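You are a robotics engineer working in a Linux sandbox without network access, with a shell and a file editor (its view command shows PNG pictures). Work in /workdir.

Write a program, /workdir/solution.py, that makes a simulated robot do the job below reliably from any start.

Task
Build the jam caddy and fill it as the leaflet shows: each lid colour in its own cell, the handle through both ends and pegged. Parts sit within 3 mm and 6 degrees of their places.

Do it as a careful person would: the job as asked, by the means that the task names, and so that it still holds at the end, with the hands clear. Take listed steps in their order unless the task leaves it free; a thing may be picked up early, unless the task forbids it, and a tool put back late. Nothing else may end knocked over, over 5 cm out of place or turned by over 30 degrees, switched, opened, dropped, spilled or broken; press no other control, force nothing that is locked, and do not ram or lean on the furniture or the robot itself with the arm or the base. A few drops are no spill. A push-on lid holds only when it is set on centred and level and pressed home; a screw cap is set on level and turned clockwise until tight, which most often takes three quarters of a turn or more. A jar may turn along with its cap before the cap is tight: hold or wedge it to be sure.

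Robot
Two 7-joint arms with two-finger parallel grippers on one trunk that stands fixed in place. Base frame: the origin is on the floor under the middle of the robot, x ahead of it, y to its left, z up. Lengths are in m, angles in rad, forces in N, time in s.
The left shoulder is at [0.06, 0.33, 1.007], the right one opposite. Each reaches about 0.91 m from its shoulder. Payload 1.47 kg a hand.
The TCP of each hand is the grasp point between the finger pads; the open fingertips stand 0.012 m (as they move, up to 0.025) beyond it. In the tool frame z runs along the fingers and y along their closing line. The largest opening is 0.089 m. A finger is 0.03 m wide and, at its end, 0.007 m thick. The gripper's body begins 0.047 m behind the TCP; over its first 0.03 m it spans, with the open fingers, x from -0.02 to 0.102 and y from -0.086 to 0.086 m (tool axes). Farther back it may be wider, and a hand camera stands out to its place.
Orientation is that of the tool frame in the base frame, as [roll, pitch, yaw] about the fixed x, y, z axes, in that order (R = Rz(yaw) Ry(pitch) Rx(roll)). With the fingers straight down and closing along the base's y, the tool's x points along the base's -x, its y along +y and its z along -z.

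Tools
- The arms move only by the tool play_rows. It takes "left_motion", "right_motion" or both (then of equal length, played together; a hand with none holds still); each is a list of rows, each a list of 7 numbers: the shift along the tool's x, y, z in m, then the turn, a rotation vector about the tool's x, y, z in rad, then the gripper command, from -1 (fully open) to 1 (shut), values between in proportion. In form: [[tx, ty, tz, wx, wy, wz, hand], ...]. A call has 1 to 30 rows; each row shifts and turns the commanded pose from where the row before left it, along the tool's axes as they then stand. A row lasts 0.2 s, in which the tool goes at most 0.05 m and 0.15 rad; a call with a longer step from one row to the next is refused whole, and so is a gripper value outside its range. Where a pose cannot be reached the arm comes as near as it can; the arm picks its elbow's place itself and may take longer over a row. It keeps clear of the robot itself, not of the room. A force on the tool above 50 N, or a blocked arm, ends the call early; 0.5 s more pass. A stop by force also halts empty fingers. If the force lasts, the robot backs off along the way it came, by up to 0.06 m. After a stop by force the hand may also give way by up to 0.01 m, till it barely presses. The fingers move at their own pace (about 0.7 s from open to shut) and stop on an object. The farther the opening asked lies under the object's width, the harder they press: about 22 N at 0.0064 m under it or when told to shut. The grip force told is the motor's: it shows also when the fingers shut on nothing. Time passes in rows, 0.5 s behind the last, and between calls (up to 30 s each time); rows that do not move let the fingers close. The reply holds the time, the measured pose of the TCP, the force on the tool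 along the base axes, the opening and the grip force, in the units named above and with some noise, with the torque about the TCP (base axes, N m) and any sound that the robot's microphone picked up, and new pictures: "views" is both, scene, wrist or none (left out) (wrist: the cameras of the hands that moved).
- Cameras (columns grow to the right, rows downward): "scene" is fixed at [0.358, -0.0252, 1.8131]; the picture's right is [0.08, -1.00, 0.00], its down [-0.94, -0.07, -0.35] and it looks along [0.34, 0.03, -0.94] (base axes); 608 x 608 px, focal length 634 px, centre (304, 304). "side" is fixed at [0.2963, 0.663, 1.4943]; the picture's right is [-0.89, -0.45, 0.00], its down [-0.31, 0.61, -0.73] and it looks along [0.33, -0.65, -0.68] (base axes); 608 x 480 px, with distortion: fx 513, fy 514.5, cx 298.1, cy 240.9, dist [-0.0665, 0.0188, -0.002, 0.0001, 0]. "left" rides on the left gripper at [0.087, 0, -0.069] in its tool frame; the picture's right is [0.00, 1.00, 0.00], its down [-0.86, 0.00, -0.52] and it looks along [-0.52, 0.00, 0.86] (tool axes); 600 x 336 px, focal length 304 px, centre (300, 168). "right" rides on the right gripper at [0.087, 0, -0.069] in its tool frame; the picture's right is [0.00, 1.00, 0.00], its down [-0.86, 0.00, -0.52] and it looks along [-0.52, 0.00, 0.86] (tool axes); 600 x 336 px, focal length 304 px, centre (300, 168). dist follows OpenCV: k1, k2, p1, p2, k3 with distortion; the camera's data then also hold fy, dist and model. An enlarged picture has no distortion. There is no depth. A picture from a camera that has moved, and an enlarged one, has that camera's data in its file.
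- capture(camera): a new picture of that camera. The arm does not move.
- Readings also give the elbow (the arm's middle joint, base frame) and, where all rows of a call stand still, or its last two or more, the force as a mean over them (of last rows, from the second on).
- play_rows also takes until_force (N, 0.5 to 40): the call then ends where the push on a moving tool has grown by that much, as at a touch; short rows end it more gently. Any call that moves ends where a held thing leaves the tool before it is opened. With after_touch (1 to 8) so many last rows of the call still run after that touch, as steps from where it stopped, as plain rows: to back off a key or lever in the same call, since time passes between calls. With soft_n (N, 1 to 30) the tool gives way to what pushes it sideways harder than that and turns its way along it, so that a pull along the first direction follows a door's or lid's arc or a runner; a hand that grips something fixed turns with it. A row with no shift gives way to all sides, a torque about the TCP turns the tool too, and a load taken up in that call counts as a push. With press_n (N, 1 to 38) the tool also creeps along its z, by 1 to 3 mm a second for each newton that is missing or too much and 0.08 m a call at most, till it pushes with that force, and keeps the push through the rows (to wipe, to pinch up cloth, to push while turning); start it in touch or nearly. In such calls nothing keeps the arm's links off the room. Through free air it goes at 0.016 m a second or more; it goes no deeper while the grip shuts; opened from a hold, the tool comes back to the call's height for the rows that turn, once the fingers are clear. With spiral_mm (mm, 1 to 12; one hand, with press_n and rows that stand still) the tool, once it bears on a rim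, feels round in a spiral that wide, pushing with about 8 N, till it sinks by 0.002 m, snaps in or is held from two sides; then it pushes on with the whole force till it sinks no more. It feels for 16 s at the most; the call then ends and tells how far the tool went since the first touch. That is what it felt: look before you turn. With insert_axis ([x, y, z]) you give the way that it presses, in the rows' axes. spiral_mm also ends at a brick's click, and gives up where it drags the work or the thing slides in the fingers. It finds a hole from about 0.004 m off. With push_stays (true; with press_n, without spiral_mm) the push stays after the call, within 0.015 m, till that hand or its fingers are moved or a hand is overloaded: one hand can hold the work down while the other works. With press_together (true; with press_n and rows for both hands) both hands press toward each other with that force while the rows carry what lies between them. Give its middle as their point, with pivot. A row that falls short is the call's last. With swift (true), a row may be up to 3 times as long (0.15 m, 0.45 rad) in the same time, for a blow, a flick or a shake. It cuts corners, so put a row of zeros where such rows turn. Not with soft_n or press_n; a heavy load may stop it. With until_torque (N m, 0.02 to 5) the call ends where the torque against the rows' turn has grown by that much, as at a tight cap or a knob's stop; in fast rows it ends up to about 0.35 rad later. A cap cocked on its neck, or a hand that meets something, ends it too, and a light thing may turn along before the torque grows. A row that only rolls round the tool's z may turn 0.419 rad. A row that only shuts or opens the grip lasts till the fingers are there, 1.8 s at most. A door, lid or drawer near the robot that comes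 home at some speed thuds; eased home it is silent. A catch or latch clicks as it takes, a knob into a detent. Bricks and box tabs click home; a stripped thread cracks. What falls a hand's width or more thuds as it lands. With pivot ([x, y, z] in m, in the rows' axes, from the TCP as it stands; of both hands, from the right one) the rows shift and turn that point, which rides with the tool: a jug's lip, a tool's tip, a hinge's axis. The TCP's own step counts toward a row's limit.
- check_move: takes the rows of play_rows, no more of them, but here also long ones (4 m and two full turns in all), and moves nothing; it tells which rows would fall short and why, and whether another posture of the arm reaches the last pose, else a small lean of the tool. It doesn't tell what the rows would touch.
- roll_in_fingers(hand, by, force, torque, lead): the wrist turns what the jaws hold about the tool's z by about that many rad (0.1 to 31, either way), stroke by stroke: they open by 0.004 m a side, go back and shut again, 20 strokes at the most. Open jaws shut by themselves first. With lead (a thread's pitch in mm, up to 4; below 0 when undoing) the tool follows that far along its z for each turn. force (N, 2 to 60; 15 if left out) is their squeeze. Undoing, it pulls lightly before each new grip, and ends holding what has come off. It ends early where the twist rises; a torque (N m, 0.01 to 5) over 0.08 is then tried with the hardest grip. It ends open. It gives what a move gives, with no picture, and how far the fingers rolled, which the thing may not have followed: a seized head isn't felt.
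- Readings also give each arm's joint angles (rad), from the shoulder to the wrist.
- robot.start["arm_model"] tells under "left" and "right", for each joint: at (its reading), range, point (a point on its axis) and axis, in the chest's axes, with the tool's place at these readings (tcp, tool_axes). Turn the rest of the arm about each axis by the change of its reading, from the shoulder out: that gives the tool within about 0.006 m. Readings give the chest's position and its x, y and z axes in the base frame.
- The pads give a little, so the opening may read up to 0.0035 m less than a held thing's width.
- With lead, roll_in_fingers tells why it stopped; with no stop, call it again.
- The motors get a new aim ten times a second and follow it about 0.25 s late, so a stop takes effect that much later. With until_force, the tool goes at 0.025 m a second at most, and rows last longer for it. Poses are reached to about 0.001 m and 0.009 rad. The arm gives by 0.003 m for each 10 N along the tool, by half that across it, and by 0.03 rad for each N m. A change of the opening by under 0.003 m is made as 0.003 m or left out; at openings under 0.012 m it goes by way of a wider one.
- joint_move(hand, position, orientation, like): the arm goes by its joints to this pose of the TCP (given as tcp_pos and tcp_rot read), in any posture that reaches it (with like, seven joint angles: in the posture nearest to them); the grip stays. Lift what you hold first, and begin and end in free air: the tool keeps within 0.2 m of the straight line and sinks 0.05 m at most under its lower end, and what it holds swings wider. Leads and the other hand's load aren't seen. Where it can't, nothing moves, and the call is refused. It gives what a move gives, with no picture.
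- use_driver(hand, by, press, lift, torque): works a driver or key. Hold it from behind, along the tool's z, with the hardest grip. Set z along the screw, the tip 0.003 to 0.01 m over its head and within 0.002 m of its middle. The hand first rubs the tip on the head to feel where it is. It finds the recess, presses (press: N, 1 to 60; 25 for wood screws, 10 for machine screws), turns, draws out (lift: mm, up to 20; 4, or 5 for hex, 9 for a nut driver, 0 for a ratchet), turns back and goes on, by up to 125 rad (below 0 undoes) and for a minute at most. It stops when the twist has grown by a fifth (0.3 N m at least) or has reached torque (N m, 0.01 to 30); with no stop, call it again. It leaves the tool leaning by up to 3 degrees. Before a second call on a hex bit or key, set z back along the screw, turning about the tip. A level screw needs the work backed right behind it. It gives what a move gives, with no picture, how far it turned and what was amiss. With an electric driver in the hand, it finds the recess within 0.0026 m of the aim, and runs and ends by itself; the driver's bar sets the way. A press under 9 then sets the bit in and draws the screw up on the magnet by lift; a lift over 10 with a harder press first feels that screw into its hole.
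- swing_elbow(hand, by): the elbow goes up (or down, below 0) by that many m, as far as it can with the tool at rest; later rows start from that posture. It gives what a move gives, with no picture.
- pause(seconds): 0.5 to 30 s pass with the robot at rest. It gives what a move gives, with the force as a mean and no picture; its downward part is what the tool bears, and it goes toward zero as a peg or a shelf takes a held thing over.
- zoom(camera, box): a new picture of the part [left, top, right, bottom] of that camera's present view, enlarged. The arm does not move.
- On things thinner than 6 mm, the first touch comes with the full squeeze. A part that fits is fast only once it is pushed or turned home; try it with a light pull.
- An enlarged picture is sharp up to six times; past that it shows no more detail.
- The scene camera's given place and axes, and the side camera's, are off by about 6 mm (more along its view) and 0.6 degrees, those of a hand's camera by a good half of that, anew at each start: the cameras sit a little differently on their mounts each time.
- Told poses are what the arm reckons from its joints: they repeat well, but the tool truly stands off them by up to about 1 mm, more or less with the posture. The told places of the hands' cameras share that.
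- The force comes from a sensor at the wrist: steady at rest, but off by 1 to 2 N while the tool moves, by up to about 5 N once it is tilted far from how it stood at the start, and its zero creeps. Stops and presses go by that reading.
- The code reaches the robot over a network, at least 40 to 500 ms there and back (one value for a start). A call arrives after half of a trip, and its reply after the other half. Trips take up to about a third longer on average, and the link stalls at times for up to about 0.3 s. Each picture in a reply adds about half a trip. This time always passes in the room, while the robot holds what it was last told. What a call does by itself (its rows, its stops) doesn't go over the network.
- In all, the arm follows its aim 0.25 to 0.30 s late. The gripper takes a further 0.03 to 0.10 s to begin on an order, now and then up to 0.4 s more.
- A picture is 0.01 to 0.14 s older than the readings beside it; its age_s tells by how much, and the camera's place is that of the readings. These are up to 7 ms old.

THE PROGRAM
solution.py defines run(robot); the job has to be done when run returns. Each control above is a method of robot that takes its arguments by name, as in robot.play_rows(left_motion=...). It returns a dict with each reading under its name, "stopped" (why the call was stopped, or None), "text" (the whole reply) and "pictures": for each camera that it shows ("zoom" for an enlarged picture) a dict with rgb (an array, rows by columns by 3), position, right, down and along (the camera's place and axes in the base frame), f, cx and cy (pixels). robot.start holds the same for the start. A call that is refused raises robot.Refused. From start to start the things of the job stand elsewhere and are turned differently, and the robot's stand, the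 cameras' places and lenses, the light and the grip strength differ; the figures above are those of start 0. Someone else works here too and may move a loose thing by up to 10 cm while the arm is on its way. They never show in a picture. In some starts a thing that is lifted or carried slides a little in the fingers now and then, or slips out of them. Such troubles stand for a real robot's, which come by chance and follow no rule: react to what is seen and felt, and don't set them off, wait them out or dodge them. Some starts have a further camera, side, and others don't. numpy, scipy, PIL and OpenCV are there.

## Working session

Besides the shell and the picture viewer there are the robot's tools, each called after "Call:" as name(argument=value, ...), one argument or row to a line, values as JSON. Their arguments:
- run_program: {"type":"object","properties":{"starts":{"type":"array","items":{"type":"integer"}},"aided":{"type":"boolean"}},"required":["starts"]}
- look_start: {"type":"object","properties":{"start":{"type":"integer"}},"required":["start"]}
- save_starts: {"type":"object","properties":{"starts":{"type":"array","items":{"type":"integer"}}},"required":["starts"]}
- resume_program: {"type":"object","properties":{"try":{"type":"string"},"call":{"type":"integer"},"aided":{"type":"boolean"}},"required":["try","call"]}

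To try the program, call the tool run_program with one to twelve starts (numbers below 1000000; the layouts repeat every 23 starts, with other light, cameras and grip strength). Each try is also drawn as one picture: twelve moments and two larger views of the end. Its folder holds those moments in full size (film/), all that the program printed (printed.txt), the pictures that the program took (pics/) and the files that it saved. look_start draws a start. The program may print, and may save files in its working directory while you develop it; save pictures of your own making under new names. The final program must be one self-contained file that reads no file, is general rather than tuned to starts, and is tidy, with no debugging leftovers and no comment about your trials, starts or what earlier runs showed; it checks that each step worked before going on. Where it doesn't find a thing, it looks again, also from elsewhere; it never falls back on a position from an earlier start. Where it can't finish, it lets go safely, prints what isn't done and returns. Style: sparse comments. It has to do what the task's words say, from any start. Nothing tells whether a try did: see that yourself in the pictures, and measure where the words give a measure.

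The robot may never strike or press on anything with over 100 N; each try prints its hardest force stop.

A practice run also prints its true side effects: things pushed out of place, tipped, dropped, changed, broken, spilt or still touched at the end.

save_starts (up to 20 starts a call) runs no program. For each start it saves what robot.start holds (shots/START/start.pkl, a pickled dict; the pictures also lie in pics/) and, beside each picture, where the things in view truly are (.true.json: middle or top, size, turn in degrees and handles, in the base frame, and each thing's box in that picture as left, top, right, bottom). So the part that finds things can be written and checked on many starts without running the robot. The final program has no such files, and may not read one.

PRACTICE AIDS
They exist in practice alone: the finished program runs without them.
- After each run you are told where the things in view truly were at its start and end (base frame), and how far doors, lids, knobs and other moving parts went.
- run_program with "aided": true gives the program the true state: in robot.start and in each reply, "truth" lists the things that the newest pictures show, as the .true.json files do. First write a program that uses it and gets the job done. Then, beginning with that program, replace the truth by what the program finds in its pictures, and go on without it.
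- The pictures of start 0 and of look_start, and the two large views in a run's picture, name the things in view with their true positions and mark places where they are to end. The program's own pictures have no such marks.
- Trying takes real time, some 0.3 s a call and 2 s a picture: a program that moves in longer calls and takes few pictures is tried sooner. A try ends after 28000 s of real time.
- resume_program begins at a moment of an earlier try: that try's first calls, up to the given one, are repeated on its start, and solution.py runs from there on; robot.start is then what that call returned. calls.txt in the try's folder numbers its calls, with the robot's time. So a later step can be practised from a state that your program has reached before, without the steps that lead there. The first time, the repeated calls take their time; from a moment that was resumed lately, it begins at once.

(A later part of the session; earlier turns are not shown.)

```bash
cd /workdir && cat src/5_job.py src/9_dev.py build.sh; cat dev/tools.py dev/show.py dev/ctl.py
```

```text
# ---------------------------------------------------------------- the job

# Width between the pads, then the choices: fingertip height, offset along the thing, lean of the hand.
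GRASPS = {
    "frame": (7.9, (104,), (89.3,), (20,)),
    "slat": (6.8, (15,), (0,), (20, 15, 25)),
    "long divider": (11.8, (15,), (0, -8), (20, 15, 25)),
    "short divider": (5.8, (15,), (31, 27, 35), (20, 15, 25)),
    "jar": (45.0, (43, 46, 48), (0,), (10, 0, 20)),
    "handle": (16.0, (-3, 3), (-92,), (10, 0, 20)),
    "peg": (14.0, (24, 26), (0, 8), (20, 10, 30)),
}
ROUND = ("jar", "peg")
ON_BOARD, IN_CADDY, IN_HAND = (6, 6, 0.5, 0, 0, 3), (1.5, 1.5, 2, 1, 1, 1), (0.4, 3, 3, 3, 0.5, 0.3)
OWN_VIEW, FAR_VIEW, MOUNT = (0.3, 0.3, 0.3, 0.04, 0.04, 0.04), (1, 1, 1, 0.1, 0.1, 0.1), (3, 3, 3, 0.4, 0.4, 0.4)
TRAVEL_Z = BOARD_Z + PEAK + 25


def grasp(width, height, offset, lean):
    """The tool's pose in the axes of a thing that it pinches across x."""
    height += 15.5 * np.sin(np.radians(abs(lean)))
    return shift(0, offset, height) @ tool(90, lean) @ shift(z=-tip_reach(width))


def apart(shape, A, B):
    return norm(apply(A, shape.corners) - apply(B, shape.corners), axis=1).max()


def camera_at(eye, target, yaw):
    """The tool's pose that points its camera from the eye at the target."""
    along = (target - eye) / norm(target - eye)
    right = turn(z=yaw)[:3, 1]
    right = right - along * (right @ along)
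    T = shift(*eye)
    T[:3, :3] = np.c_[right / norm(right), np.cross(along, right) / norm(right), along]
    return T @ inv(HAND_CAMERA)


class Job:
    def __init__(self, robot):
        self.rig = Rig(robot)
        self.left, self.right = self.rig.hands.values()
        self.world, self.racks = [], {}

    def other(self, hand):
        return self.right if hand is self.left else self.left

    def place(self, thing):
        if thing.parent is None:
            return thing.pose
        if isinstance(thing.parent, str):
            return self.rig.hands[thing.parent].pose @ thing.pose
        return self.place(thing.parent) @ thing.pose

    def loose(self, kind, colour=None):
        return [t for t in self.world if t.kind == kind and t.parent is None and colour in (None, t.colour)]

    # ------------------------------------------------------------ moving

    def above(self, hand, T):
        hang = 30.0 if hand.load is None else -apply(T @ hand.load.pose, hand.load.shape.corners)[:, 2].min() + T[2, 3]
        return hand.within_reach(raised(T, max(0.0, TRAVEL_Z + hang - T[2, 3])))

    def travel(self, hand, T):
        """Go to T over the top of everything."""
        if apart(hand_at(0), hand.pose, T) < 25:
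            return hand.move(T)
        return hand.move(self.above(hand, hand.aim), self.above(hand, T), T, stride=30 if hand.load else 45)

    def park(self, hand):
        return shift(400, 150 * hand.sign, 850) @ tool(180 - 90 * hand.sign)

    def watch(self, hand):
        """Bring the hand's camera to where it sees the other hand work in the caddy."""
        target = self.frame.pose[:3, 3] + (0, 0, 60)
        T = camera_at(target + (-140, 200 * hand.sign, 215), target, -70 * hand.sign)
        if apart(hand_at(0), hand.pose, T) > 20:
            self.travel(hand, T)

    def strain(self, hand, T, opening, thing):
        """How awkward a pose is, by reach, wrist turn and clearance. Over 9 it is of no use."""
        cost = (max(0, 45 - hand.spare_reach(T)) / 14) ** 2 + (max(0, abs(hand.wrist_turn(T)) - 95) / 22) ** 2
        if cost < 9:
            room = min(gap(hand_at(opening), T, o.shape, self.place(o)) for o in self.world if o is not thing)
            cost += (max(0, 5 - room) / 1.6) ** 2
        return cost

    def choose(self, hand, thing, goal):
        """The grasp that is easiest both where the thing stands and at its goal: tool there, thing in tool, goal."""
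        width, *choices = GRASPS[thing.kind]
        angles = range(0, 360, 15 if thing.kind in ROUND else 180)
        rolls = (0,) if thing.kind in ROUND else (0, 5, -5)
        options = []
        for rank, choice in enumerate(itertools.product(*choices)):
            H = grasp(width, *choice)
            ends = [goal @ turn(z=a) for a in angles]
            end_cost, end = min(((self.strain(hand, self.frame.pose @ G @ H, width + 8, thing), G) for G in ends),
                                key=lambda o: o[0])
            if end_cost < 9:
                starts = [(abs(r) / 4, thing.pose @ turn(z=a) @ shift(z=6) @ turn(y=r) @ shift(z=-6) @ H)
                          for a in angles for r in rolls]
                cost, T = min(((c + self.strain(hand, T, width + 16, thing), T) for c, T in starts), key=lambda o: o[0])
                options.append((max(cost, end_cost) + 0.3 * min(cost, end_cost) + 0.05 * rank, T, inv(H), end))
                if options[-1][0] < 0.5:
                    break
        if not options or min(o[0] for o in options) > 11:
            raise Trouble(f"there is no way to take the {thing.name} to its place")
        return min(options, key=lambda o: o[0])[1:]

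    # ------------------------------------------------------------ seeing

    def survey(self):
        for hand in (self.right, self.left):
            if not hand.repose(self.park(hand)):
                hand.move(self.park(hand))
        view = self.rig.look("scene")
        self.board = Thing("board", shift(790, 0, BOARD_Z), "cream")
        self.board.pose, _ = match(view, self.board, [], [self.board.pose], 150, range(-8, 9), 3.0)
        self.world.append(self.board)
        halves = self.halves()
        for kind, colour in PARTS:
            thing = Thing(kind, self.board.pose, colour)
            thing.pose, score = search([view] if kind == "frame" else halves, thing, self.world, self.board)
            if score < FOUND:
                raise Trouble(f"the {thing.name} is not to be seen")
            self.world.append(thing)
            if kind in HOLDERS:
                self.racks[thing] = Thing("holder", thing.pose, shape=HOLDERS[kind])
        self.world += self.racks.values()
        self.frame, = self.loose("frame")
        self.plan = read_plan(self.rig.look("scene", apply(self.board.pose, box(50, 250, -250, 200, 0, 150))),
                              self.board.pose)
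        if not self.plan:
            raise Trouble("the leaflet cannot be read")

    def halves(self):
        return [self.rig.look("scene", apply(self.board.pose, box(-260, 60, -20 * s, 470 * s, 0, 40))) for s in BOTH]

    def sight(self, view, thing, reach):
        """Fix a loose thing's pose from one picture, if it shows within reach of where it was."""
        before = thing.pose
        turns = np.arange(-6, 7, 2) if reach < 50 else np.arange(-90, 90, 5)
        pose, score = match(view, thing, self.world, [before], reach, turns, 1.0 if reach < 50 else 2.0)
        if score > 0.6 * FOUND:
            thing.pose, _ = match(view, thing, self.world, [pose], 8, np.arange(-4, 5, 1), 1.0)
            share, count = fit([view], [thing], self.world, {thing: ON_BOARD}, COARSE)[thing]
            if share > 0.6 and count > 25:
                return True
        thing.pose = before
        return False

    def find(self, hand, thing):
        view = self.rig.look(hand.side)
        if self.sight(view, thing, 30) or self.sight(view, thing, 130):
            return
        raise Trouble(f"the {thing.name} is not to be seen")

    def calibrate(self, hand):
        """Find how the hand's camera sits, from views of the frame."""
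        views, mount = [], self.rig.mounts[hand.side]
        for yaw, lean, distance in ((90, 30, 250), (180, 30, 190), (255, 10, 230), (135, 50, 280)):
            T = tool(yaw * hand.sign, lean)
            T = shift(*(self.frame.pose[:3, 3] + (0, 0, 60) - apply(T @ HAND_CAMERA, (0, 0, distance)))) @ T
            self.travel(hand, hand.within_reach(raised(T, max(0.0, TRAVEL_Z + 30 - T[2, 3]))))
            views.append(self.rig.look(hand.side))
        free = {self.frame: ON_BOARD, mount: MOUNT}
        fit(views, [self.frame], self.world, free, COARSE)
        share, _ = fit(views, [self.frame], self.world, free | {v: OWN_VIEW for v in views})[self.frame]
        if share < 0.7:
            raise Trouble("the frame does not match its pictures")

    def inspect(self, hand, thing, reaches=FINE):
        """Measure the frame and a thing held over it or set in it, with both hands' cameras."""
        points = np.vstack([apply(self.place(t), t.shape.corners) for t in (thing, self.frame)])
        own, far = self.rig.look(hand.side), self.rig.look(self.other(hand).side, points)
        free = {self.frame: (2, 2, 0.3, 0, 0, 1.5), thing: IN_HAND if thing is hand.load else IN_CADDY,
                own: OWN_VIEW, far: FAR_VIEW}
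        if thing.kind == "short divider":
            free[self.spine] = (0.5, 0.5, 0.1, 0, 0.5, 0.3)
        elif thing.kind == "peg":
            free[self.handle] = (0.5, 1, 0.5, 0.3, 1, 0.3)
        used = [t for t in free if isinstance(t, Thing)]
        tally = fit([own, far], used, self.world, free, reaches)
        if tally[self.frame][0] < 0.55:
            raise Trouble("the frame is not where it was")
        if tally[thing][0] < 0.45:
            raise Trouble(f"the {thing.name} is not where it should be")

    # ------------------------------------------------------------ steps

    def draw_frame_near(self):
        """Slide the frame to the near edge of the board, where both hands reach all of it."""
        hand, frame = self.left, self.frame
        H = shift(0, 89.3, PEAK) @ tool(180, 20)
        hand.grip(45)
        for _ in range(4):
            self.travel(hand, hand.within_reach(raised(frame.pose @ H, 70)))
            before = frame.pose
            self.find(hand, frame)
            if apart(frame.shape, before, frame.pose) < 25:
                break
        hand.move(hand.within_reach(raised(frame.pose @ H, 40)), frame.pose @ H, guard=8)
        hand.grip(0)
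        if abs(hand.opening - 7.9) > 3:
            raise Trouble("the frame's end is not between the fingers")
        there = inv(self.board.pose) @ frame.pose
        goal = self.board.pose @ shift(-182, there[1, 3], there[2, 3])
        hand.move(goal @ inv(frame.pose) @ hand.aim, stride=12)
        frame.pose = goal
        hand.grip(30)
        hand.move(raised(hand.aim, 70))
        hand.grip(OPEN)
        self.find(hand, frame)

    def take(self, hand, thing, goal):
        """Pick a loose thing up. Returns its goal, turned as the hand is to set it down."""
        width = GRASPS[thing.kind][0]
        hand.grip(OPEN)
        for _ in range(4):
            T, held, end = self.choose(hand, thing, goal)
            self.travel(hand, hand.within_reach(raised(T, 75)))
            before = thing.pose
            self.find(hand, thing)
            if thing in self.racks and apart(thing.shape, before, thing.pose) < 25:
                self.racks[thing].pose = thing.pose
            T = thing.pose @ inv(before) @ T
            if apart(thing.shape, before, thing.pose) < 20:
                break
        hand.grip(width + 16)
        hand.move(raised(T, 35))
        if not hand.move(T, guard=6):
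            raise Trouble(f"the hand cannot get down to the {thing.name}")
        hand.grip(0)
        if not -3.5 < hand.opening - width < 2:
            raise Trouble(f"the {thing.name} is not between the fingers")
        thing.parent, thing.pose, hand.load = hand.side, held, thing
        hand.move(raised(hand.aim, 20), stride=8)
        hand.move(hand.within_reach(raised(hand.aim, 50)), stride=20)
        return end

    def seat(self, hand, thing, base, goal, entry, swing=0.0):
        """Lower the held thing from the height entry into its goal, given in the axes of base."""
        def target(height, angle=0.0):
            return self.place(base) @ raised(goal, height) @ turn(z=angle) @ inv(thing.pose)

        self.travel(hand, self.above(hand, target(entry, swing)))
        self.inspect(hand, thing, COARSE)
        hand.move(target(max(entry + 25, 110 if swing else 0), swing))
        hand.move(target(entry + 4, swing), guard=5)
        if swing:
            self.inspect(hand, thing)
            hand.move(target(entry + 2), guard=5)
        for attempt in range(4):
            for _ in range(3):
                self.inspect(hand, thing)
                level = (inv(self.place(base) @ goal) @ self.place(thing))[2, 3]
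                if apart(thing.shape, self.place(thing), target(level) @ thing.pose) < 1.2:
                    break
                hand.move(target(entry if level > entry + 1.5 else entry + 3), guard=5)
            hand.move(target(entry - 2), target(-1.5), guard=6)
            level = (inv(self.place(base) @ goal) @ self.place(thing))[2, 3]
            if level < 1.5:
                return
            hand.move(raised(hand.aim, entry + 2 - level), stride=10)
        raise Trouble(f"the {thing.name} does not go in")

    def release(self, hand, thing, base):
        thing.pose, thing.parent, hand.load = inv(self.place(base)) @ self.place(thing), base, None
        hand.grip(GRASPS[thing.kind][0] + 8)
        hand.move(hand.within_reach(raised(hand.aim, 50)), stride=15)
        hand.move(self.above(hand, hand.aim))
        hand.grip(OPEN)

    def put(self, hand, thing, base, goal, entry, swing=0.0):
        self.watch(self.other(hand))
        into_frame = inv(self.frame.pose) @ self.place(base)
        goal = inv(into_frame) @ self.take(hand, thing, into_frame @ goal)
        self.seat(hand, thing, base, goal, entry, swing)
        self.release(hand, thing, base)
        self.inspect(hand, thing)
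        if apart(thing.shape, thing.pose, goal) > 4:
            raise Trouble(f"the {thing.name} does not sit in its place")
        thing.pose, thing.parent = inv(self.frame.pose) @ self.place(thing), self.frame

    def nearest(self, kind):
        return min(self.loose(kind), key=lambda t: t.pose[0, 3])

    def run(self):
        self.survey()
        self.draw_frame_near()
        self.calibrate(self.left)
        self.watch(self.left)
        self.calibrate(self.right)
        for side in BOTH:
            self.put(self.left, self.nearest("slat"), self.frame, shift(side * SLAT_X, 0, FLOOR), WALL - FLOOR + 5)
        self.spine = self.nearest("long divider")
        self.put(self.left, self.spine, self.frame, shift(z=FLOOR), WALL - FLOOR + 5, swing=22)
        for side in BOTH:
            self.put(self.left, self.nearest("short divider"), self.spine,
                     shift(y=-side * NOTCH_Y) @ turn(z=90), PLANK_H + 6)
        for (row, column), colour in self.plan.items():
            self.put(self.right, self.loose("jar", colour)[0], self.frame,
                     shift((2 * row - 1) * CELL_X, (column - 1) * CELL_Y, FLOOR), WALL - FLOOR + 6)


def run(robot):
    try:
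        Job(robot).run()
    except Trouble as trouble:
        print("Not done:", trouble)


# ================= dev hooks =================
import pickle, re, sys, time, copy, traceback
np.set_printoptions(precision=2, suppress=True, linewidth=200)
LOG = open("log.txt", "w", buffering=1) if not sys.modules.get("tools") else sys.stdout
N = {"call": 0, "fit": 0, "view": 0, "t0": time.time()}
def log(*a): print(*a, file=LOG)
def p4(T): return f"({T[0,3]:.1f},{T[1,3]:.1f},{T[2,3]:.1f} h{heading(T):.2f} t{tilt(T):.1f})"
_call = Rig.call
def call(self, name, **k):
    r = _call(self, name, **k); N["call"] += 1
    if name not in ("capture", "zoom"):
        h = self.hands[k.get("hand") or ("left" if "left_motion" in k else "right")]
        snd = [l for l in r["text"].split("\n") if re.match(r"\s*(sound|heard|micro|note|warn)", l, re.I)]
        log(f"  #{N['call']} {name[:5]} {h.side[0]} {p4(h.pose)} w{h.opening:.1f} F{h.force} sp{h.spare_reach(h.pose):.0f} j7 {h.joints[6]:.1f} ey{h.elbow[1]:.0f}",
            k.get("until_force", ""), r["stopped"] or "", *snd, r.get("sound") or "")
        N["text"] = r["text"]
    return r
Rig.call = call
_look = Rig.look
def look(self, *a, **k):
    v = _look(self, *a, **k); N["view"] += 1; v.id = N["view"]; return v
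Rig.look = look
def strip(v):
    return dict(camera=v.camera, rgb=cv2.imencode(".png", v.rgb)[1], told=v.told, f=v.f, centre=v.centre, hands=v.hands, cream=v.cream, mount=v.mount.pose, nudge=v.nudge)
def dump(name, views, world, **more):
    idx = {id(t): i for i, t in enumerate(world)}
    W = [(t.kind, t.pose, t.colour, idx.get(id(t.parent), t.parent) if isinstance(t.parent, Thing) else t.parent, [k for k, s in HOLDERS.items() if s is t.shape]) for t in world]
    pickle.dump(dict(views=[strip(v) for v in views], world=W, **more), open(name + ".pkl", "wb"))
_fit = fit
def fit(views, used, world, free, reaches=FINE):
    N["fit"] += 1; before = {t: t.pose for t in used}
    dump(f"fit{N['fit']:03d}", views, world, used=[world.index(t) for t in used if t in world], reaches=reaches,
         free=[(("thing", world.index(k)) if isinstance(k, Thing) else ("view", views.index(k)) if isinstance(k, View) else ("mount", [v.camera for v in views if v.mount is k][0]), s) for k, s in free.items()])
    out = _fit(views, used, world, free, reaches)
    log(f" fit{N['fit']}", *[f"{t.name} {out[t][0]:.2f}/{out[t][1]} d{untwist(inv(before[t]) @ t.pose)}" for t in used],
        *[f"mount {untwist(k.pose)}" for k in free if isinstance(k, Mount)], "nudge", *[f"{norm(k.nudge[:3,3]):.2f}" for k in free if isinstance(k, View)])
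    return out
_sight = Job.sight
def sight(self, view, thing, reach):
    dump(f"sight{view.id:03d}", [view], self.world, used=[self.world.index(thing)])
    b = thing.pose; ok = _sight(self, view, thing, reach); log(f" sight{view.id} {thing.name} r{reach} {ok} {p4(thing.pose)} moved {apart(thing.shape, b, thing.pose):.1f}"); return ok
Job.sight = sight
def traced(name):
    f = getattr(Job, name)
    def g(self, *a, **k):
        log(f"{name} {' '.join(x.name if isinstance(x, Thing) else x.side for x in a if isinstance(x, (Thing, Hand)))} [call {N['call']}, {time.time() - N['t0']:.0f}s]")
        r = f(self, *a, **k)
        if name == "choose": log("   ->", p4(r[0]), "held", untwist(r[1]), "end", p4(r[2]))
        if name in ("put",): log("   => ", a[1].name, p4(a[1].pose))
        return r
    setattr(Job, name, g)
for n in ("survey", "draw_frame_near", "calibrate", "take", "seat", "release", "put", "choose", "thread_handle", "centre_handle", "peg"):
    if hasattr(Job, n): traced(n)
_init = Trouble.__init__
def tinit(self, *a): log("TROUBLE", *a); Exception.__init__(self, *a)
Trouble.__init__ = tinit
#!/bin/bash
cd /workdir; cat src/[1-8]_*.py > solution.py
if [ "$1" = dev ]; then cat src/9_dev.py >> solution.py; fi
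cp solution.py dev/sol.py
import sys,pickle; sys.path.insert(0,'/workdir/dev')
from sol import *
np.set_printoptions(precision=2,suppress=True,linewidth=170)
def hands_of(st):
    out={}
    for h in ('left','right'):
        T=shift(*np.array(st[h+'_tcp_pos'])*1000); T[:3,:3]=Rotation.from_euler('xyz',st[h+'_tcp_rot']).as_matrix()
        out[h]=(T,st[h+'_width']*1000)
    return out
def load(f,mounts):
    p=pickle.load(open(f,'rb')); return View(p['cam'],p,mounts[p['cam']],hands_of(p['state']))
def overlay(v,used,world,hand=False):
    im=v.rgb.copy()
    if hand:
        for s,T in v.hand_shapes():
            for o in v.outlines(s,T): cv2.polylines(im,[o.astype(np.int32)],True,(0,255,255),1)
    for t in used:
        k,X,uv,n,sc,w=v.edges(t,world)
        if len(k)==0: continue
        off,c=v.nearest_edge(uv,n,np.maximum(.7*sc,1.5))
        for a,o,cc,s in zip(uv,off,c,sc):
            cv2.circle(im,(int(a[0]*16),int(a[1]*16)),10,(0,255,0) if abs(o/s)<max(.4,.6/s) and cc>.05 else (255,0,255),-1,cv2.LINE_AA,4)
    return im
def mosaic(ims,cols,out='/tmp/v.png'):
    h=max(i.shape[0] for i in ims); w=max(i.shape[1] for i in ims)
    ims=[cv2.copyMakeBorder(i,0,h-i.shape[0],0,w-i.shape[1],0) for i in ims]
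    while len(ims)%cols: ims.append(ims[0]*0)
    cv2.imwrite(out,np.vstack([np.hstack(ims[i:i+cols]) for i in range(0,len(ims),cols)])[...,::-1])
def restore(f):
    d=pickle.load(open(f,'rb')); mounts={}; views=[]
    for s in d['views']:
        m=mounts.setdefault(s['camera'],Mount()); m.pose=s['mount']; T=s['told']
        p=dict(rgb=cv2.imdecode(s['rgb'],1),position=T[:3,3]/1000,right=T[:3,0],down=T[:3,1],along=T[:3,2],f=s['f'],cx=s['centre'][0]+.5,cy=s['centre'][1]+.5)
        v=View(s['camera'],p,m,s['hands'],s['cream']); v.nudge=s['nudge']; views.append(v)
    W=[Thing(k,p,c,HOLDERS[h[0]] if h else None,par) for k,p,c,par,h in d['world']]
    for t in W:
        if isinstance(t.parent,int): t.parent=W[t.parent]
    used=[W[i] for i in d.get('used',[])]
    free={(W[k] if a=='thing' else views[k] if a=='view' else mounts[k]):s for (a,k),s in d.get('free',[])}
    return views,used,W,free,d.get('reaches')
from tools import *
import glob
run=sys.argv[1]; ims=[]; z=float(sys.argv[2])
for n in sys.argv[3:]:
    f=f'/workdir/runs/{run}/'+(f'fit{int(n):03d}.pkl' if n.isdigit() else f'sight{int(n[1:]):03d}.pkl')
    V,U,W,free,re=restore(f)
    if re: print(n,[(t.name,round(a,2),b) for t,(a,b) in fit(V,U,W,free,re).items()])
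    for v in V:
        im=cv2.resize(v.rgb,None,fx=z,fy=z,interpolation=cv2.INTER_CUBIC)
        for t in U:
            k,X,uv,nn,sc,w=v.edges(t,W)
            if len(k)==0: continue
            off,c=v.nearest_edge(uv,nn,np.maximum(.7*sc,1.5))
            for a,o,cc,s in zip((uv+.5)*z-.5,off,c,sc):
                cv2.circle(im,(int(a[0]*16),int(a[1]*16)),10,(0,255,0) if abs(o/s)<max(.4,.6/s) and cc>.05 else (255,0,255),-1,cv2.LINE_AA,4)
        cv2.putText(im,n+v.camera[0],(3,15),0,.55,(255,255,0),2); ims.append(im)
mosaic(ims,2 if z>1.2 else 3 if z>.8 else 4)

def run(robot):
    import pickle
    rig = Rig(robot); h = rig.hands["left"]; rng = np.random.default_rng(0); log = []
    def go(T, tag):
        h.move(T); h.aim = T; log.append((tag, T, h.pose, h.joints))
    P = shift(620, 20, 930) @ tool(90, 20)
    go(P, "go")
    for name, ax in (("z", (0, 0, 1)), ("x", (1, 0, 0)), ("y", (0, 1, 0))):
        for k in range(1, 11):
            go(shift(620, 20, 930) @ turn(*(0.15 * k * np.array(ax))) @ tool(90, 20), name)
    for k in range(14):
        go(shift(*(np.array([620, 20, 930]) + rng.normal(0, 3, 3))) @ turn(*rng.normal(0, 2, 3)) @ tool(90, 20), "r90")
    for k in range(14):
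        go(shift(*(np.array([620, 20, 930]) + rng.normal(0, 3, 3))) @ turn(*rng.normal(0, 2, 3)) @ tool(180, 20), "r180")
    pickle.dump(log, open("log.pkl", "wb"))
```

View /workdir/start0/pics/000_scene.png

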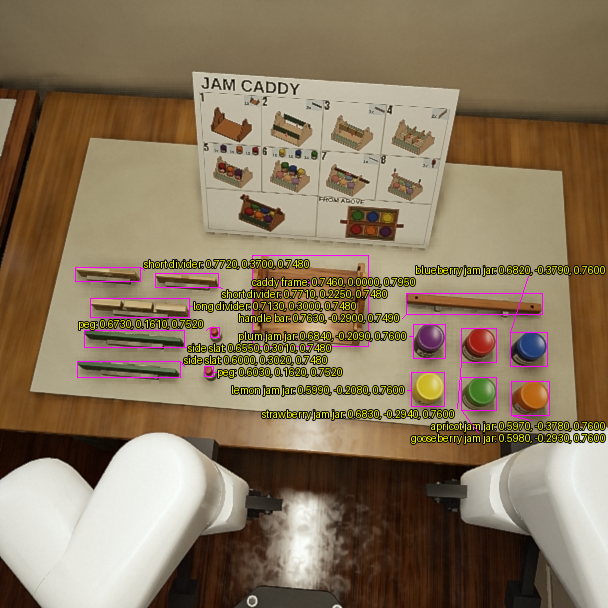

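View /workdir/start0/pics/000_side.png

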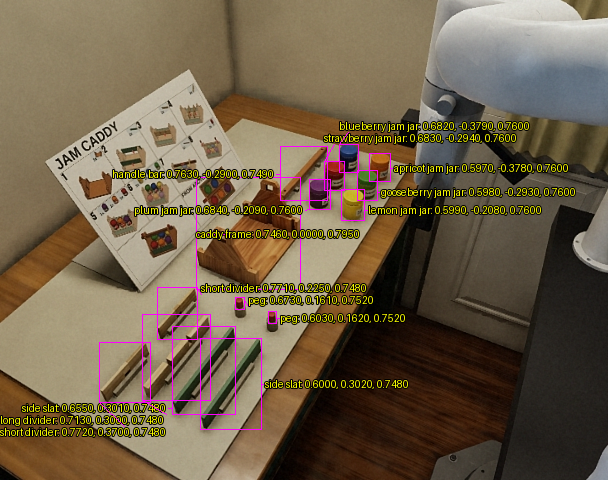

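```bash
cd /workdir && cat runs/010_start0/log.txt | cut -c1-220; ls runs/010_start0 | head -30; cat runs/010_start0/printed.txt | tail -30
```

```text
survey  [call 0, 0s]
  #1 joint r (400.4,-150.4,849.8 h-89.87 t179.9) w88.7 F[-0.1  0.   0.1] sp327 j7 -1.1 ey-320   
  #2 joint l (399.8,150.0,850.1 h89.87 t179.8) w88.7 F[-0.1 -0.1 -0.2] sp329 j7 -1.1 ey323   
draw_frame_near  [call 6, 20s]
  #7 play_ l (399.9,149.9,850.1 h89.87 t179.9) w45.2 F[ 0.1 -0.5  0.1] sp328 j7 -1.1 ey323   
  #8 play_ l (754.6,85.1,927.4 h-179.89 t160.3) w45.2 F[-0.1 -0.2 -0.3] sp48 j7 0.3 ey218   
 fit1 frame 0.33/685 d[ 0.43 -1.89 -0.92 -0.   -0.    0.79] nudge
 sight5 frame r30 False (754.5,-4.0,731.0 h-0.00 t0.0) moved 0.0
 fit2 frame 0.88/592 d[ 0.92 -3.54 -1.14 -0.   -0.   -0.14] nudge
 sight5 frame r130 True (781.4,-67.6,729.9 h-1.14 t0.0) moved 71.0
  #10 play_ l (764.8,30.2,926.2 h178.92 t160.3) w45.2 F[-0.3 -0.9 -0.6] sp19 j7 0.4 ey200   
 fit3 frame 0.92/682 d[ 0.33 -0.02  0.22 -0.    0.    0.01] nudge
 sight6 frame r30 True (781.7,-67.6,730.1 h-1.13 t0.0) moved 0.4
  #12 play_ l (784.0,22.6,857.7 h178.77 t159.9) w45.2 F[ 0.2  0.  -0.3] sp10 j7 0.4 ey196 8  
  #13 play_ l (784.2,22.7,858.1 h178.88 t159.8) w7.9 F[ 0.4  0.6 -0.4] sp10 j7 0.4 ey196   
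  #14 play_ l (632.7,21.8,857.7 h-179.90 t159.7) w7.9 F[ 1.2 -0.6 -0.1] sp142 j7 0.6 ey193   
  #15 play_ l (632.7,21.8,857.6 h-179.90 t159.7) w29.5 F[ 0.3 -0.4 -0.1] sp142 j7 0.6 ey193   
  #16 play_ l (633.3,22.3,927.9 h-179.90 t159.7) w29.5 F[ 0.2 -0.2 -0.3] sp129 j7 0.6 ey210   
  #17 play_ l (633.2,22.5,928.2 h-179.90 t159.7) w88.7 F[ 0.3 -0.2 -0.2] sp129 j7 0.6 ey210   
 fit4 frame 0.91/688 d[-1.38 -1.49 -0.51 -0.   -0.    0.78] nudge
 sight7 frame r30 True (632.6,-71.1,729.6 h-0.22 t0.0) moved 3.9
calibrate left [call 18, 90s]
  #19 play_ l (633.3,-35.9,937.0 h89.94 t149.9) w88.7 F[-0.1 -0.6 -0.3] sp86 j7 -1.3 ey264   
  #21 play_ l (596.1,-71.2,913.2 h-179.99 t150.1) w88.7 F[ 0.2 -0.2 -0.3] sp136 j7 0.8 ey158   
  #23 play_ l (614.5,-47.7,921.1 h-105.02 t170.1) w88.7 F[ 0.2 -0.3 -0.5] sp18 j7 1.8 ey136   
  #25 play_ l (566.8,-5.1,943.8 h135.00 t130.0) w88.7 F[ 0.2 -0.1 -0.3] sp274 j7 0.2 ey327   
 fit5 frame 0.93/3685 d[ 1.87  3.37  1.24  0.   -0.    0.23] mount [-3.03 -0.2  -1.94  0.15 -0.1  -0.34] nudge
 fit6 frame 0.94/3667 d[-0.07  0.06  0.03 -0.   -0.    0.21] mount [-3.21 -0.24 -1.91  0.13 -0.07 -0.53] nudge 0.18 0.13 0.08 0.10
  #27 play_ l (549.3,40.9,963.8 h-72.71 t165.7) w88.7 F[-0.4 -0.5 -0.5] sp179 j7 2.2 ey257   
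  #28 play_ l (547.3,43.9,965.1 h-61.93 t161.6) w88.7 F[ 0.  -0.6 -0.3] sp201 j7 2.4 ey270   
calibrate right [call 28, 146s]
  #29 play_ r (634.2,-103.6,938.1 h-89.98 t150.3) w88.7 F[ 0.   0.  -0.2] sp124 j7 -1.7 ey-281   
  #31 play_ r (597.4,-66.9,913.7 h179.59 t150.0) w88.7 F[0.1 0.  0.2] sp218 j7 0.6 ey-217   
  #33 play_ r (636.8,-77.1,922.5 h104.92 t169.9) w88.7 F[0.2 0.  0.3] sp65 j7 1.5 ey-156   
  #35 play_ r (568.2,-133.7,945.8 h-135.21 t130.0) w88.7 F[0.1 0.2 0.2] sp324 j7 -1.9 ey-312   
 fit7 frame 0.94/3670 d[-0.36 -0.52  1.21 -0.    0.   -0.58] mount [-3.64  0.31  2.12  0.02 -0.08  0.11] nudge
 fit8 frame 0.95/3668 d[ 0.07  0.07  0.05 -0.    0.    0.2 ] mount [-3.56  0.08  2.01 -0.02 -0.1  -0.07] nudge 0.15 0.13 0.11 0.10
put left slat frame [call 36, 177s]
  #37 play_ r (548.8,-175.4,965.7 h72.72 t165.5) w88.7 F[0.2 0.  0.3] sp224 j7 2.0 ey-316   
  #38 play_ r (547.9,-179.5,966.8 h62.09 t161.7) w88.7 F[ 0.  -0.1  0.3] sp244 j7 2.1 ey-311   
take left slat [call 38, 197s]
  #39 play_ l (547.8,43.9,965.6 h-61.93 t161.6) w88.7 F[ 0.4 -0.3 -0.3] sp200 j7 2.4 ey270   
choose left slat [call 39, 198s]
   -> (607.8,310.0,775.0 h88.50 t155.0) held [  -9.11   -0.     44.32 -113.44  113.44  -25.15] end (59.1,-0.0,8.0 h0.00 t0.0)
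  #40 play_ l (598.3,270.1,921.4 h119.02 t161.3) w88.7 F[ 0.3 -0.5 -0.3] sp199 j7 -1.4 ey308   
  #41 play_ l (607.8,310.0,849.6 h88.46 t154.8) w88.7 F[ 0.5 -0.2 -0.1] sp162 j7 -2.1 ey314   
 fit9 slat 0.92/106 d[-0.21  0.48 -0.12 -0.    0.   -0.16] nudge
 sight16 slat r30 True (599.3,301.0,730.9 h-0.66 t0.0) moved 9.6
  #43 play_ l (607.5,310.1,849.6 h88.52 t154.9) w22.9 F[ 0.3 -0.4 -0.5] sp163 j7 -2.1 ey314   
  #44 play_ l (599.3,311.7,810.5 h89.22 t154.9) w22.9 F[ 0.  -0.7 -0.3] sp177 j7 -2.2 ey309   
  #45 play_ l (598.7,311.6,775.0 h89.34 t154.9) w22.9 F[ 0.1 -0.5 -0.5] sp178 j7 -2.2 ey309 6  
  #46 play_ l (598.8,311.5,775.0 h89.67 t154.9) w7.2 F[ 1.4 -0.6 -0.4] sp179 j7 -2.2 ey309   
  #47 play_ l (599.1,311.3,794.2 h89.74 t154.9) w7.2 F[ 0.  -0.5 -0.9] sp179 j7 -2.2 ey310   
  #48 play_ l (599.3,310.4,844.5 h89.81 t154.9) w6.8 F[-0.1 -0.2 -0.7] sp174 j7 -2.1 ey313   
seat left slat frame [call 48, 237s]
  #49 play_ l (692.8,-58.2,926.3 h89.78 t155.1) w6.8 F[-0.1 -0.5 -0.7] sp16 j7 -1.3 ey203   
 fit10 frame 0.94/1558 d[ 0.27  0.67 -0.44 -0.   -0.    0.35] slat 0.80/265 d[ 0.04  0.39  3.19  0.1  -0.06 -0.31] nudge 0.40 0.53
  #52 play_ l (692.7,-57.8,848.6 h90.21 t155.0) w6.8 F[ 0.2 -0.5 -0.5] sp30 j7 -1.4 ey197   
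  #53 play_ l (693.3,-57.0,827.4 h90.75 t155.0) w6.8 F[ 0.3 -0.4 -0.4] sp30 j7 -1.4 ey196 5  
 fit11 frame 0.95/1311 d[-0.12 -0.31 -0.2   0.    0.   -0.07] slat 0.93/261 d[ 0.35  0.43 -2.13  0.88 -0.07 -0.09] nudge 0.32 0.30
  #56 play_ l (692.3,-56.9,825.1 h90.65 t154.0) w6.8 F[ 0.2 -0.6 -0.7] sp32 j7 -1.4 ey198 5  
 fit12 frame 0.96/1298 d[ 0.17 -0.03 -0.08  0.    0.    0.02] slat 0.94/242 d[ 0.33  0.03  0.06 -0.15 -0.42  0.07] nudge 0.24 0.40
  #59 play_ l (693.5,-56.7,827.9 h90.13 t154.1) w6.8 F[-0.2 -0.7 -0.4] sp30 j7 -1.4 ey198 5  
 fit13 frame 0.95/1313 d[ 0.15  0.06 -0.13  0.    0.   -0.  ] slat 0.90/265 d[ 0.06 -0.36 -0.42 -0.06  0.11 -0.02] nudge 0.19 0.63
  #62 play_ l (692.9,-57.5,782.7 h90.41 t154.3) w6.8 F[-0.3  0.2  2.4] sp30 j7 -1.5 ey191 6  
release left slat frame [call 62, 289s]
  #63 play_ l (693.1,-57.6,780.5 h90.41 t154.3) w15.1 F[-0.3 -0.3 -0.6] sp30 j7 -1.5 ey191   
  #64 play_ l (692.8,-56.8,830.6 h90.41 t154.4) w15.1 F[ 0.2 -0.3 -0.4] sp30 j7 -1.4 ey196   
  #65 play_ l (692.7,-57.4,913.9 h90.46 t154.3) w15.1 F[ 0.1 -0.5 -0.3] sp20 j7 -1.3 ey204   
  #66 play_ l (692.7,-57.2,913.6 h90.41 t154.3) w88.7 F[ 0.3 -0.7 -0.6] sp20 j7 -1.3 ey204   
 fit14 frame 0.95/1565 d[-0.97  0.27 -0.21  0.   -0.    0.21] slat 0.85/269 d[ 0.1   0.07 -0.7   0.12  0.62  0.31] nudge 0.25 0.71
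   =>  slat (58.9,-0.4,7.5 h0.24 t0.8)
put left slat frame [call 68, 309s]
take left slat [call 68, 309s]
  #69 play_ l (692.7,-57.2,913.6 h90.41 t154.3) w88.7 F[ 0.2 -0.6 -0.4] sp20 j7 -1.3 ey204   
choose left slat [call 69, 311s]
   -> (662.2,306.5,774.6 h88.50 t160.0) held [  -6.94   -0.     43.87 -116.4   116.4   -20.53] end (-59.2,0.0,8.0 h-0.00 t0.0)
  #70 play_ l (662.3,307.2,849.5 h88.64 t159.9) w88.7 F[ 0.2 -0.1  0. ] sp112 j7 -2.0 ey308   
 fit15 slat 0.96/106 d[ 0.31  0.64 -0.18 -0.    0.   -0.16] nudge
 sight27 slat r30 True (654.3,300.6,730.8 h-0.66 t0.0) moved 9.3
  #72 play_ l (662.0,306.7,849.6 h88.64 t160.0) w22.9 F[ 0.4 -0.7 -0.6] sp113 j7 -2.0 ey308   
  #73 play_ l (654.4,309.4,809.7 h89.12 t160.0) w22.9 F[ 0.2 -0.3 -0.2] sp124 j7 -2.1 ey303   
  #74 play_ l (654.3,308.9,773.9 h89.52 t160.0) w22.9 F[ 0.1 -0.5 -0.3] sp126 j7 -2.1 ey303 6  
  #75 play_ l (654.2,309.0,774.0 h89.52 t160.0) w7.2 F[ 0.3 -0.5 -0.2] sp126 j7 -2.1 ey303   
  #76 play_ l (654.2,308.7,794.3 h89.52 t160.0) w6.8 F[ 0.3 -0.5 -1.2] sp126 j7 -2.1 ey304   
  #77 play_ l (653.6,308.7,844.2 h89.52 t160.0) w6.8 F[ 0.5 -0.7 -0.6] sp122 j7 -2.0 ey307   
seat left slat frame [call 77, 343s]
  #78 play_ l (573.4,-59.2,926.6 h90.13 t160.0) w6.8 F[ 0.2 -0.3 -0.4] sp109 j7 -1.3 ey214   
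 fit16 frame 0.91/1145 d[-0.24 -0.15 -0.03  0.    0.   -0.1 ] slat 0.95/273 d[ 0.15  1.71  1.33  0.44 -0.65 -0.08] nudge 0.10 0.64
  #81 play_ l (574.5,-59.8,848.7 h90.56 t159.7) w6.8 F[-0.1 -0.2 -0.9] sp122 j7 -1.4 ey198   
  #82 play_ l (574.8,-61.1,828.3 h90.58 t159.6) w6.8 F[ 0.3 -0.6 -0.8] sp123 j7 -1.4 ey194 5  
 fit17 frame 0.94/852 d[ 0.23 -0.24  0.13  0.   -0.    0.01] slat 0.96/239 d[-0.2   0.34 -0.95  0.28 -0.03  0.01] nudge 0.13 0.46
  #85 play_ l (575.4,-61.2,799.7 h90.17 t158.9) w6.8 F[ 0.3 -0.1  0.5] sp125 j7 -1.4 ey191 6 stopped in row 3 (left hand): the force on the tool changed by as much as was asked; the commanded pose now lies on the row's l
  #86 play_ l (574.9,-61.2,827.3 h90.08 t159.4) w6.8 F[ 0.2 -0.1 -0.6] sp122 j7 -1.4 ey196   
 fit18 frame 0.92/804 d[ 0.05 -0.32  0.1   0.    0.    0.1 ] slat 0.51/233 d[-0.27 -1.72  3.77 -0.33 -0.35  0.11] nudge 0.17 0.50
  #89 play_ l (575.9,-59.9,821.5 h90.11 t159.7) w6.8 F[ 0.  -0.4 -0.7] sp120 j7 -1.4 ey195 5  
 fit19 frame 0.91/800 d[-0.28  0.02  0.02  0.    0.    0.01] slat 0.52/230 d[ 0.1   0.22  1.05 -0.94  0.24  0.1 ] nudge 0.07 0.40
  #92 play_ l (575.1,-60.3,823.7 h90.15 t160.4) w6.8 F[ 0.2 -0.4 -0.5] sp121 j7 -1.4 ey193 5  
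 fit20 frame 0.92/823 d[-0.01  0.04  0.08  0.    0.   -0.02] slat 0.97/238 d[ 0.04 -2.05 -2.96 -9.93  0.19  0.31] nudge 0.04 0.40
  #95 play_ l (574.6,-67.4,828.2 h90.20 t170.8) w6.8 F[ 0.1 -0.7 -0.7] sp93 j7 -1.2 ey172 5  
  #96 play_ l (575.3,-65.0,798.9 h90.26 t170.1) w6.8 F[0.  0.1 0.8] sp97 j7 -1.2 ey169 6 stopped in row 3 (left hand): the force on the tool changed by as much as was asked; the commanded pose now lies on the row's line,
  #97 play_ l (574.8,-66.2,827.2 h90.24 t170.6) w6.8 F[-0.1 -0.5 -0.5] sp93 j7 -1.2 ey174   
 fit21 frame 0.91/627 d[-0.48  0.18 -0.02  0.    0.    0.09] slat 0.49/223 d[ 0.11 -1.25  2.61 -1.29 -0.22 -0.17] nudge 0.04 0.68
  #100 play_ l (574.2,-66.1,822.8 h90.26 t171.5) w6.8 F[ 0.2 -0.3 -0.8] sp92 j7 -1.2 ey171 5  
 fit22 frame 0.91/588 d[ 0.18 -0.05 -0.09  0.    0.   -0.03] slat 0.96/233 d[ -0.02  -2.1   -2.13 -10.78   0.21   0.12] nudge 0.14 0.67
  #103 play_ l (574.6,-71.3,827.8 h90.13 t177.0) w6.8 F[ 0.2 -0.3 -0.3] sp58 j7 -1.0 ey148 5  
 fit23 frame 0.91/653 d[ 0.14 -0.3   0.02  0.    0.    0.01] slat 0.96/220 d[ 0.18 -0.76  0.41  0.61  0.17  0.11] nudge 0.09 0.37
  #106 play_ l (574.6,-70.2,823.6 h90.13 t177.8) w6.8 F[ 0.3  0.  -0.8] sp62 j7 -1.0 ey149 5  
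  #107 play_ l (574.7,-71.6,802.0 h90.28 t178.5) w7.2 F[ 0.1 -0.8 -0.3] sp65 j7 -1.0 ey147 6 stopped in row 3 (left hand): the force on the tool changed by as much as was asked; the commanded pose now lies on the row's l
  #108 play_ l (574.3,-71.2,826.1 h90.29 t178.1) w6.8 F[-0.3 -0.6 -0.1] sp62 j7 -1.0 ey151   
 fit24 frame 0.91/637 d[ 0.15  0.06  0.    0.    0.   -0.01] slat 0.49/217 d[ 0.   -1.86  3.89 -1.37 -0.71 -0.13] nudge 0.02 0.37
  #111 play_ l (574.1,-69.8,820.5 h90.30 t176.2) w6.8 F[ 0.2 -0.8 -0.2] sp56 j7 -1.0 ey147 5  
 fit25 frame 0.89/598 d[0.03 0.14 0.01 0.   0.   0.  ] slat 0.52/218 d[-0.01 -0.49  0.14 -0.46 -0.37 -0.14] nudge 0.03 0.44
  #114 play_ l (575.1,-68.7,822.6 h90.35 t175.6) w6.8 F[ 0.1 -0.4 -0.2] sp53 j7 -1.0 ey147 5  
 fit26 frame 0.88/589 d[-0.13 -0.3  -0.03  0.    0.   -0.03] slat 0.51/221 d[ 0.2  -0.45  0.03 -0.09 -0.21 -0.06] nudge 0.12 0.31
  #117 play_ l (575.2,-69.7,797.1 h90.22 t176.0) w6.8 F[ 0.1 -0.4  0.3] sp56 j7 -1.0 ey145 6 stopped in row 3 (left hand): the force on the tool changed by as much as was asked; the commanded pose now lies on the row's l
  #118 play_ l (574.9,-69.3,822.3 h90.63 t175.7) w6.8 F[ 0.2 -0.5 -0.6] sp53 j7 -1.0 ey148   
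TROUBLE the slat does not go in
calls.txt
film
film.png
fit001.pkl
fit002.pkl
fit003.pkl
fit004.pkl
fit005.pkl
fit006.pkl
fit007.pkl
fit008.pkl
fit009.pkl
fit010.pkl
fit011.pkl
fit012.pkl
fit013.pkl
fit014.pkl
fit015.pkl
fit016.pkl
fit017.pkl
fit018.pkl
fit019.pkl
fit020.pkl
fit021.pkl
fit022.pkl
fit023.pkl
fit024.pkl
fit025.pkl
fit026.pkl
log.txt
Not done: the slat does not go in
```

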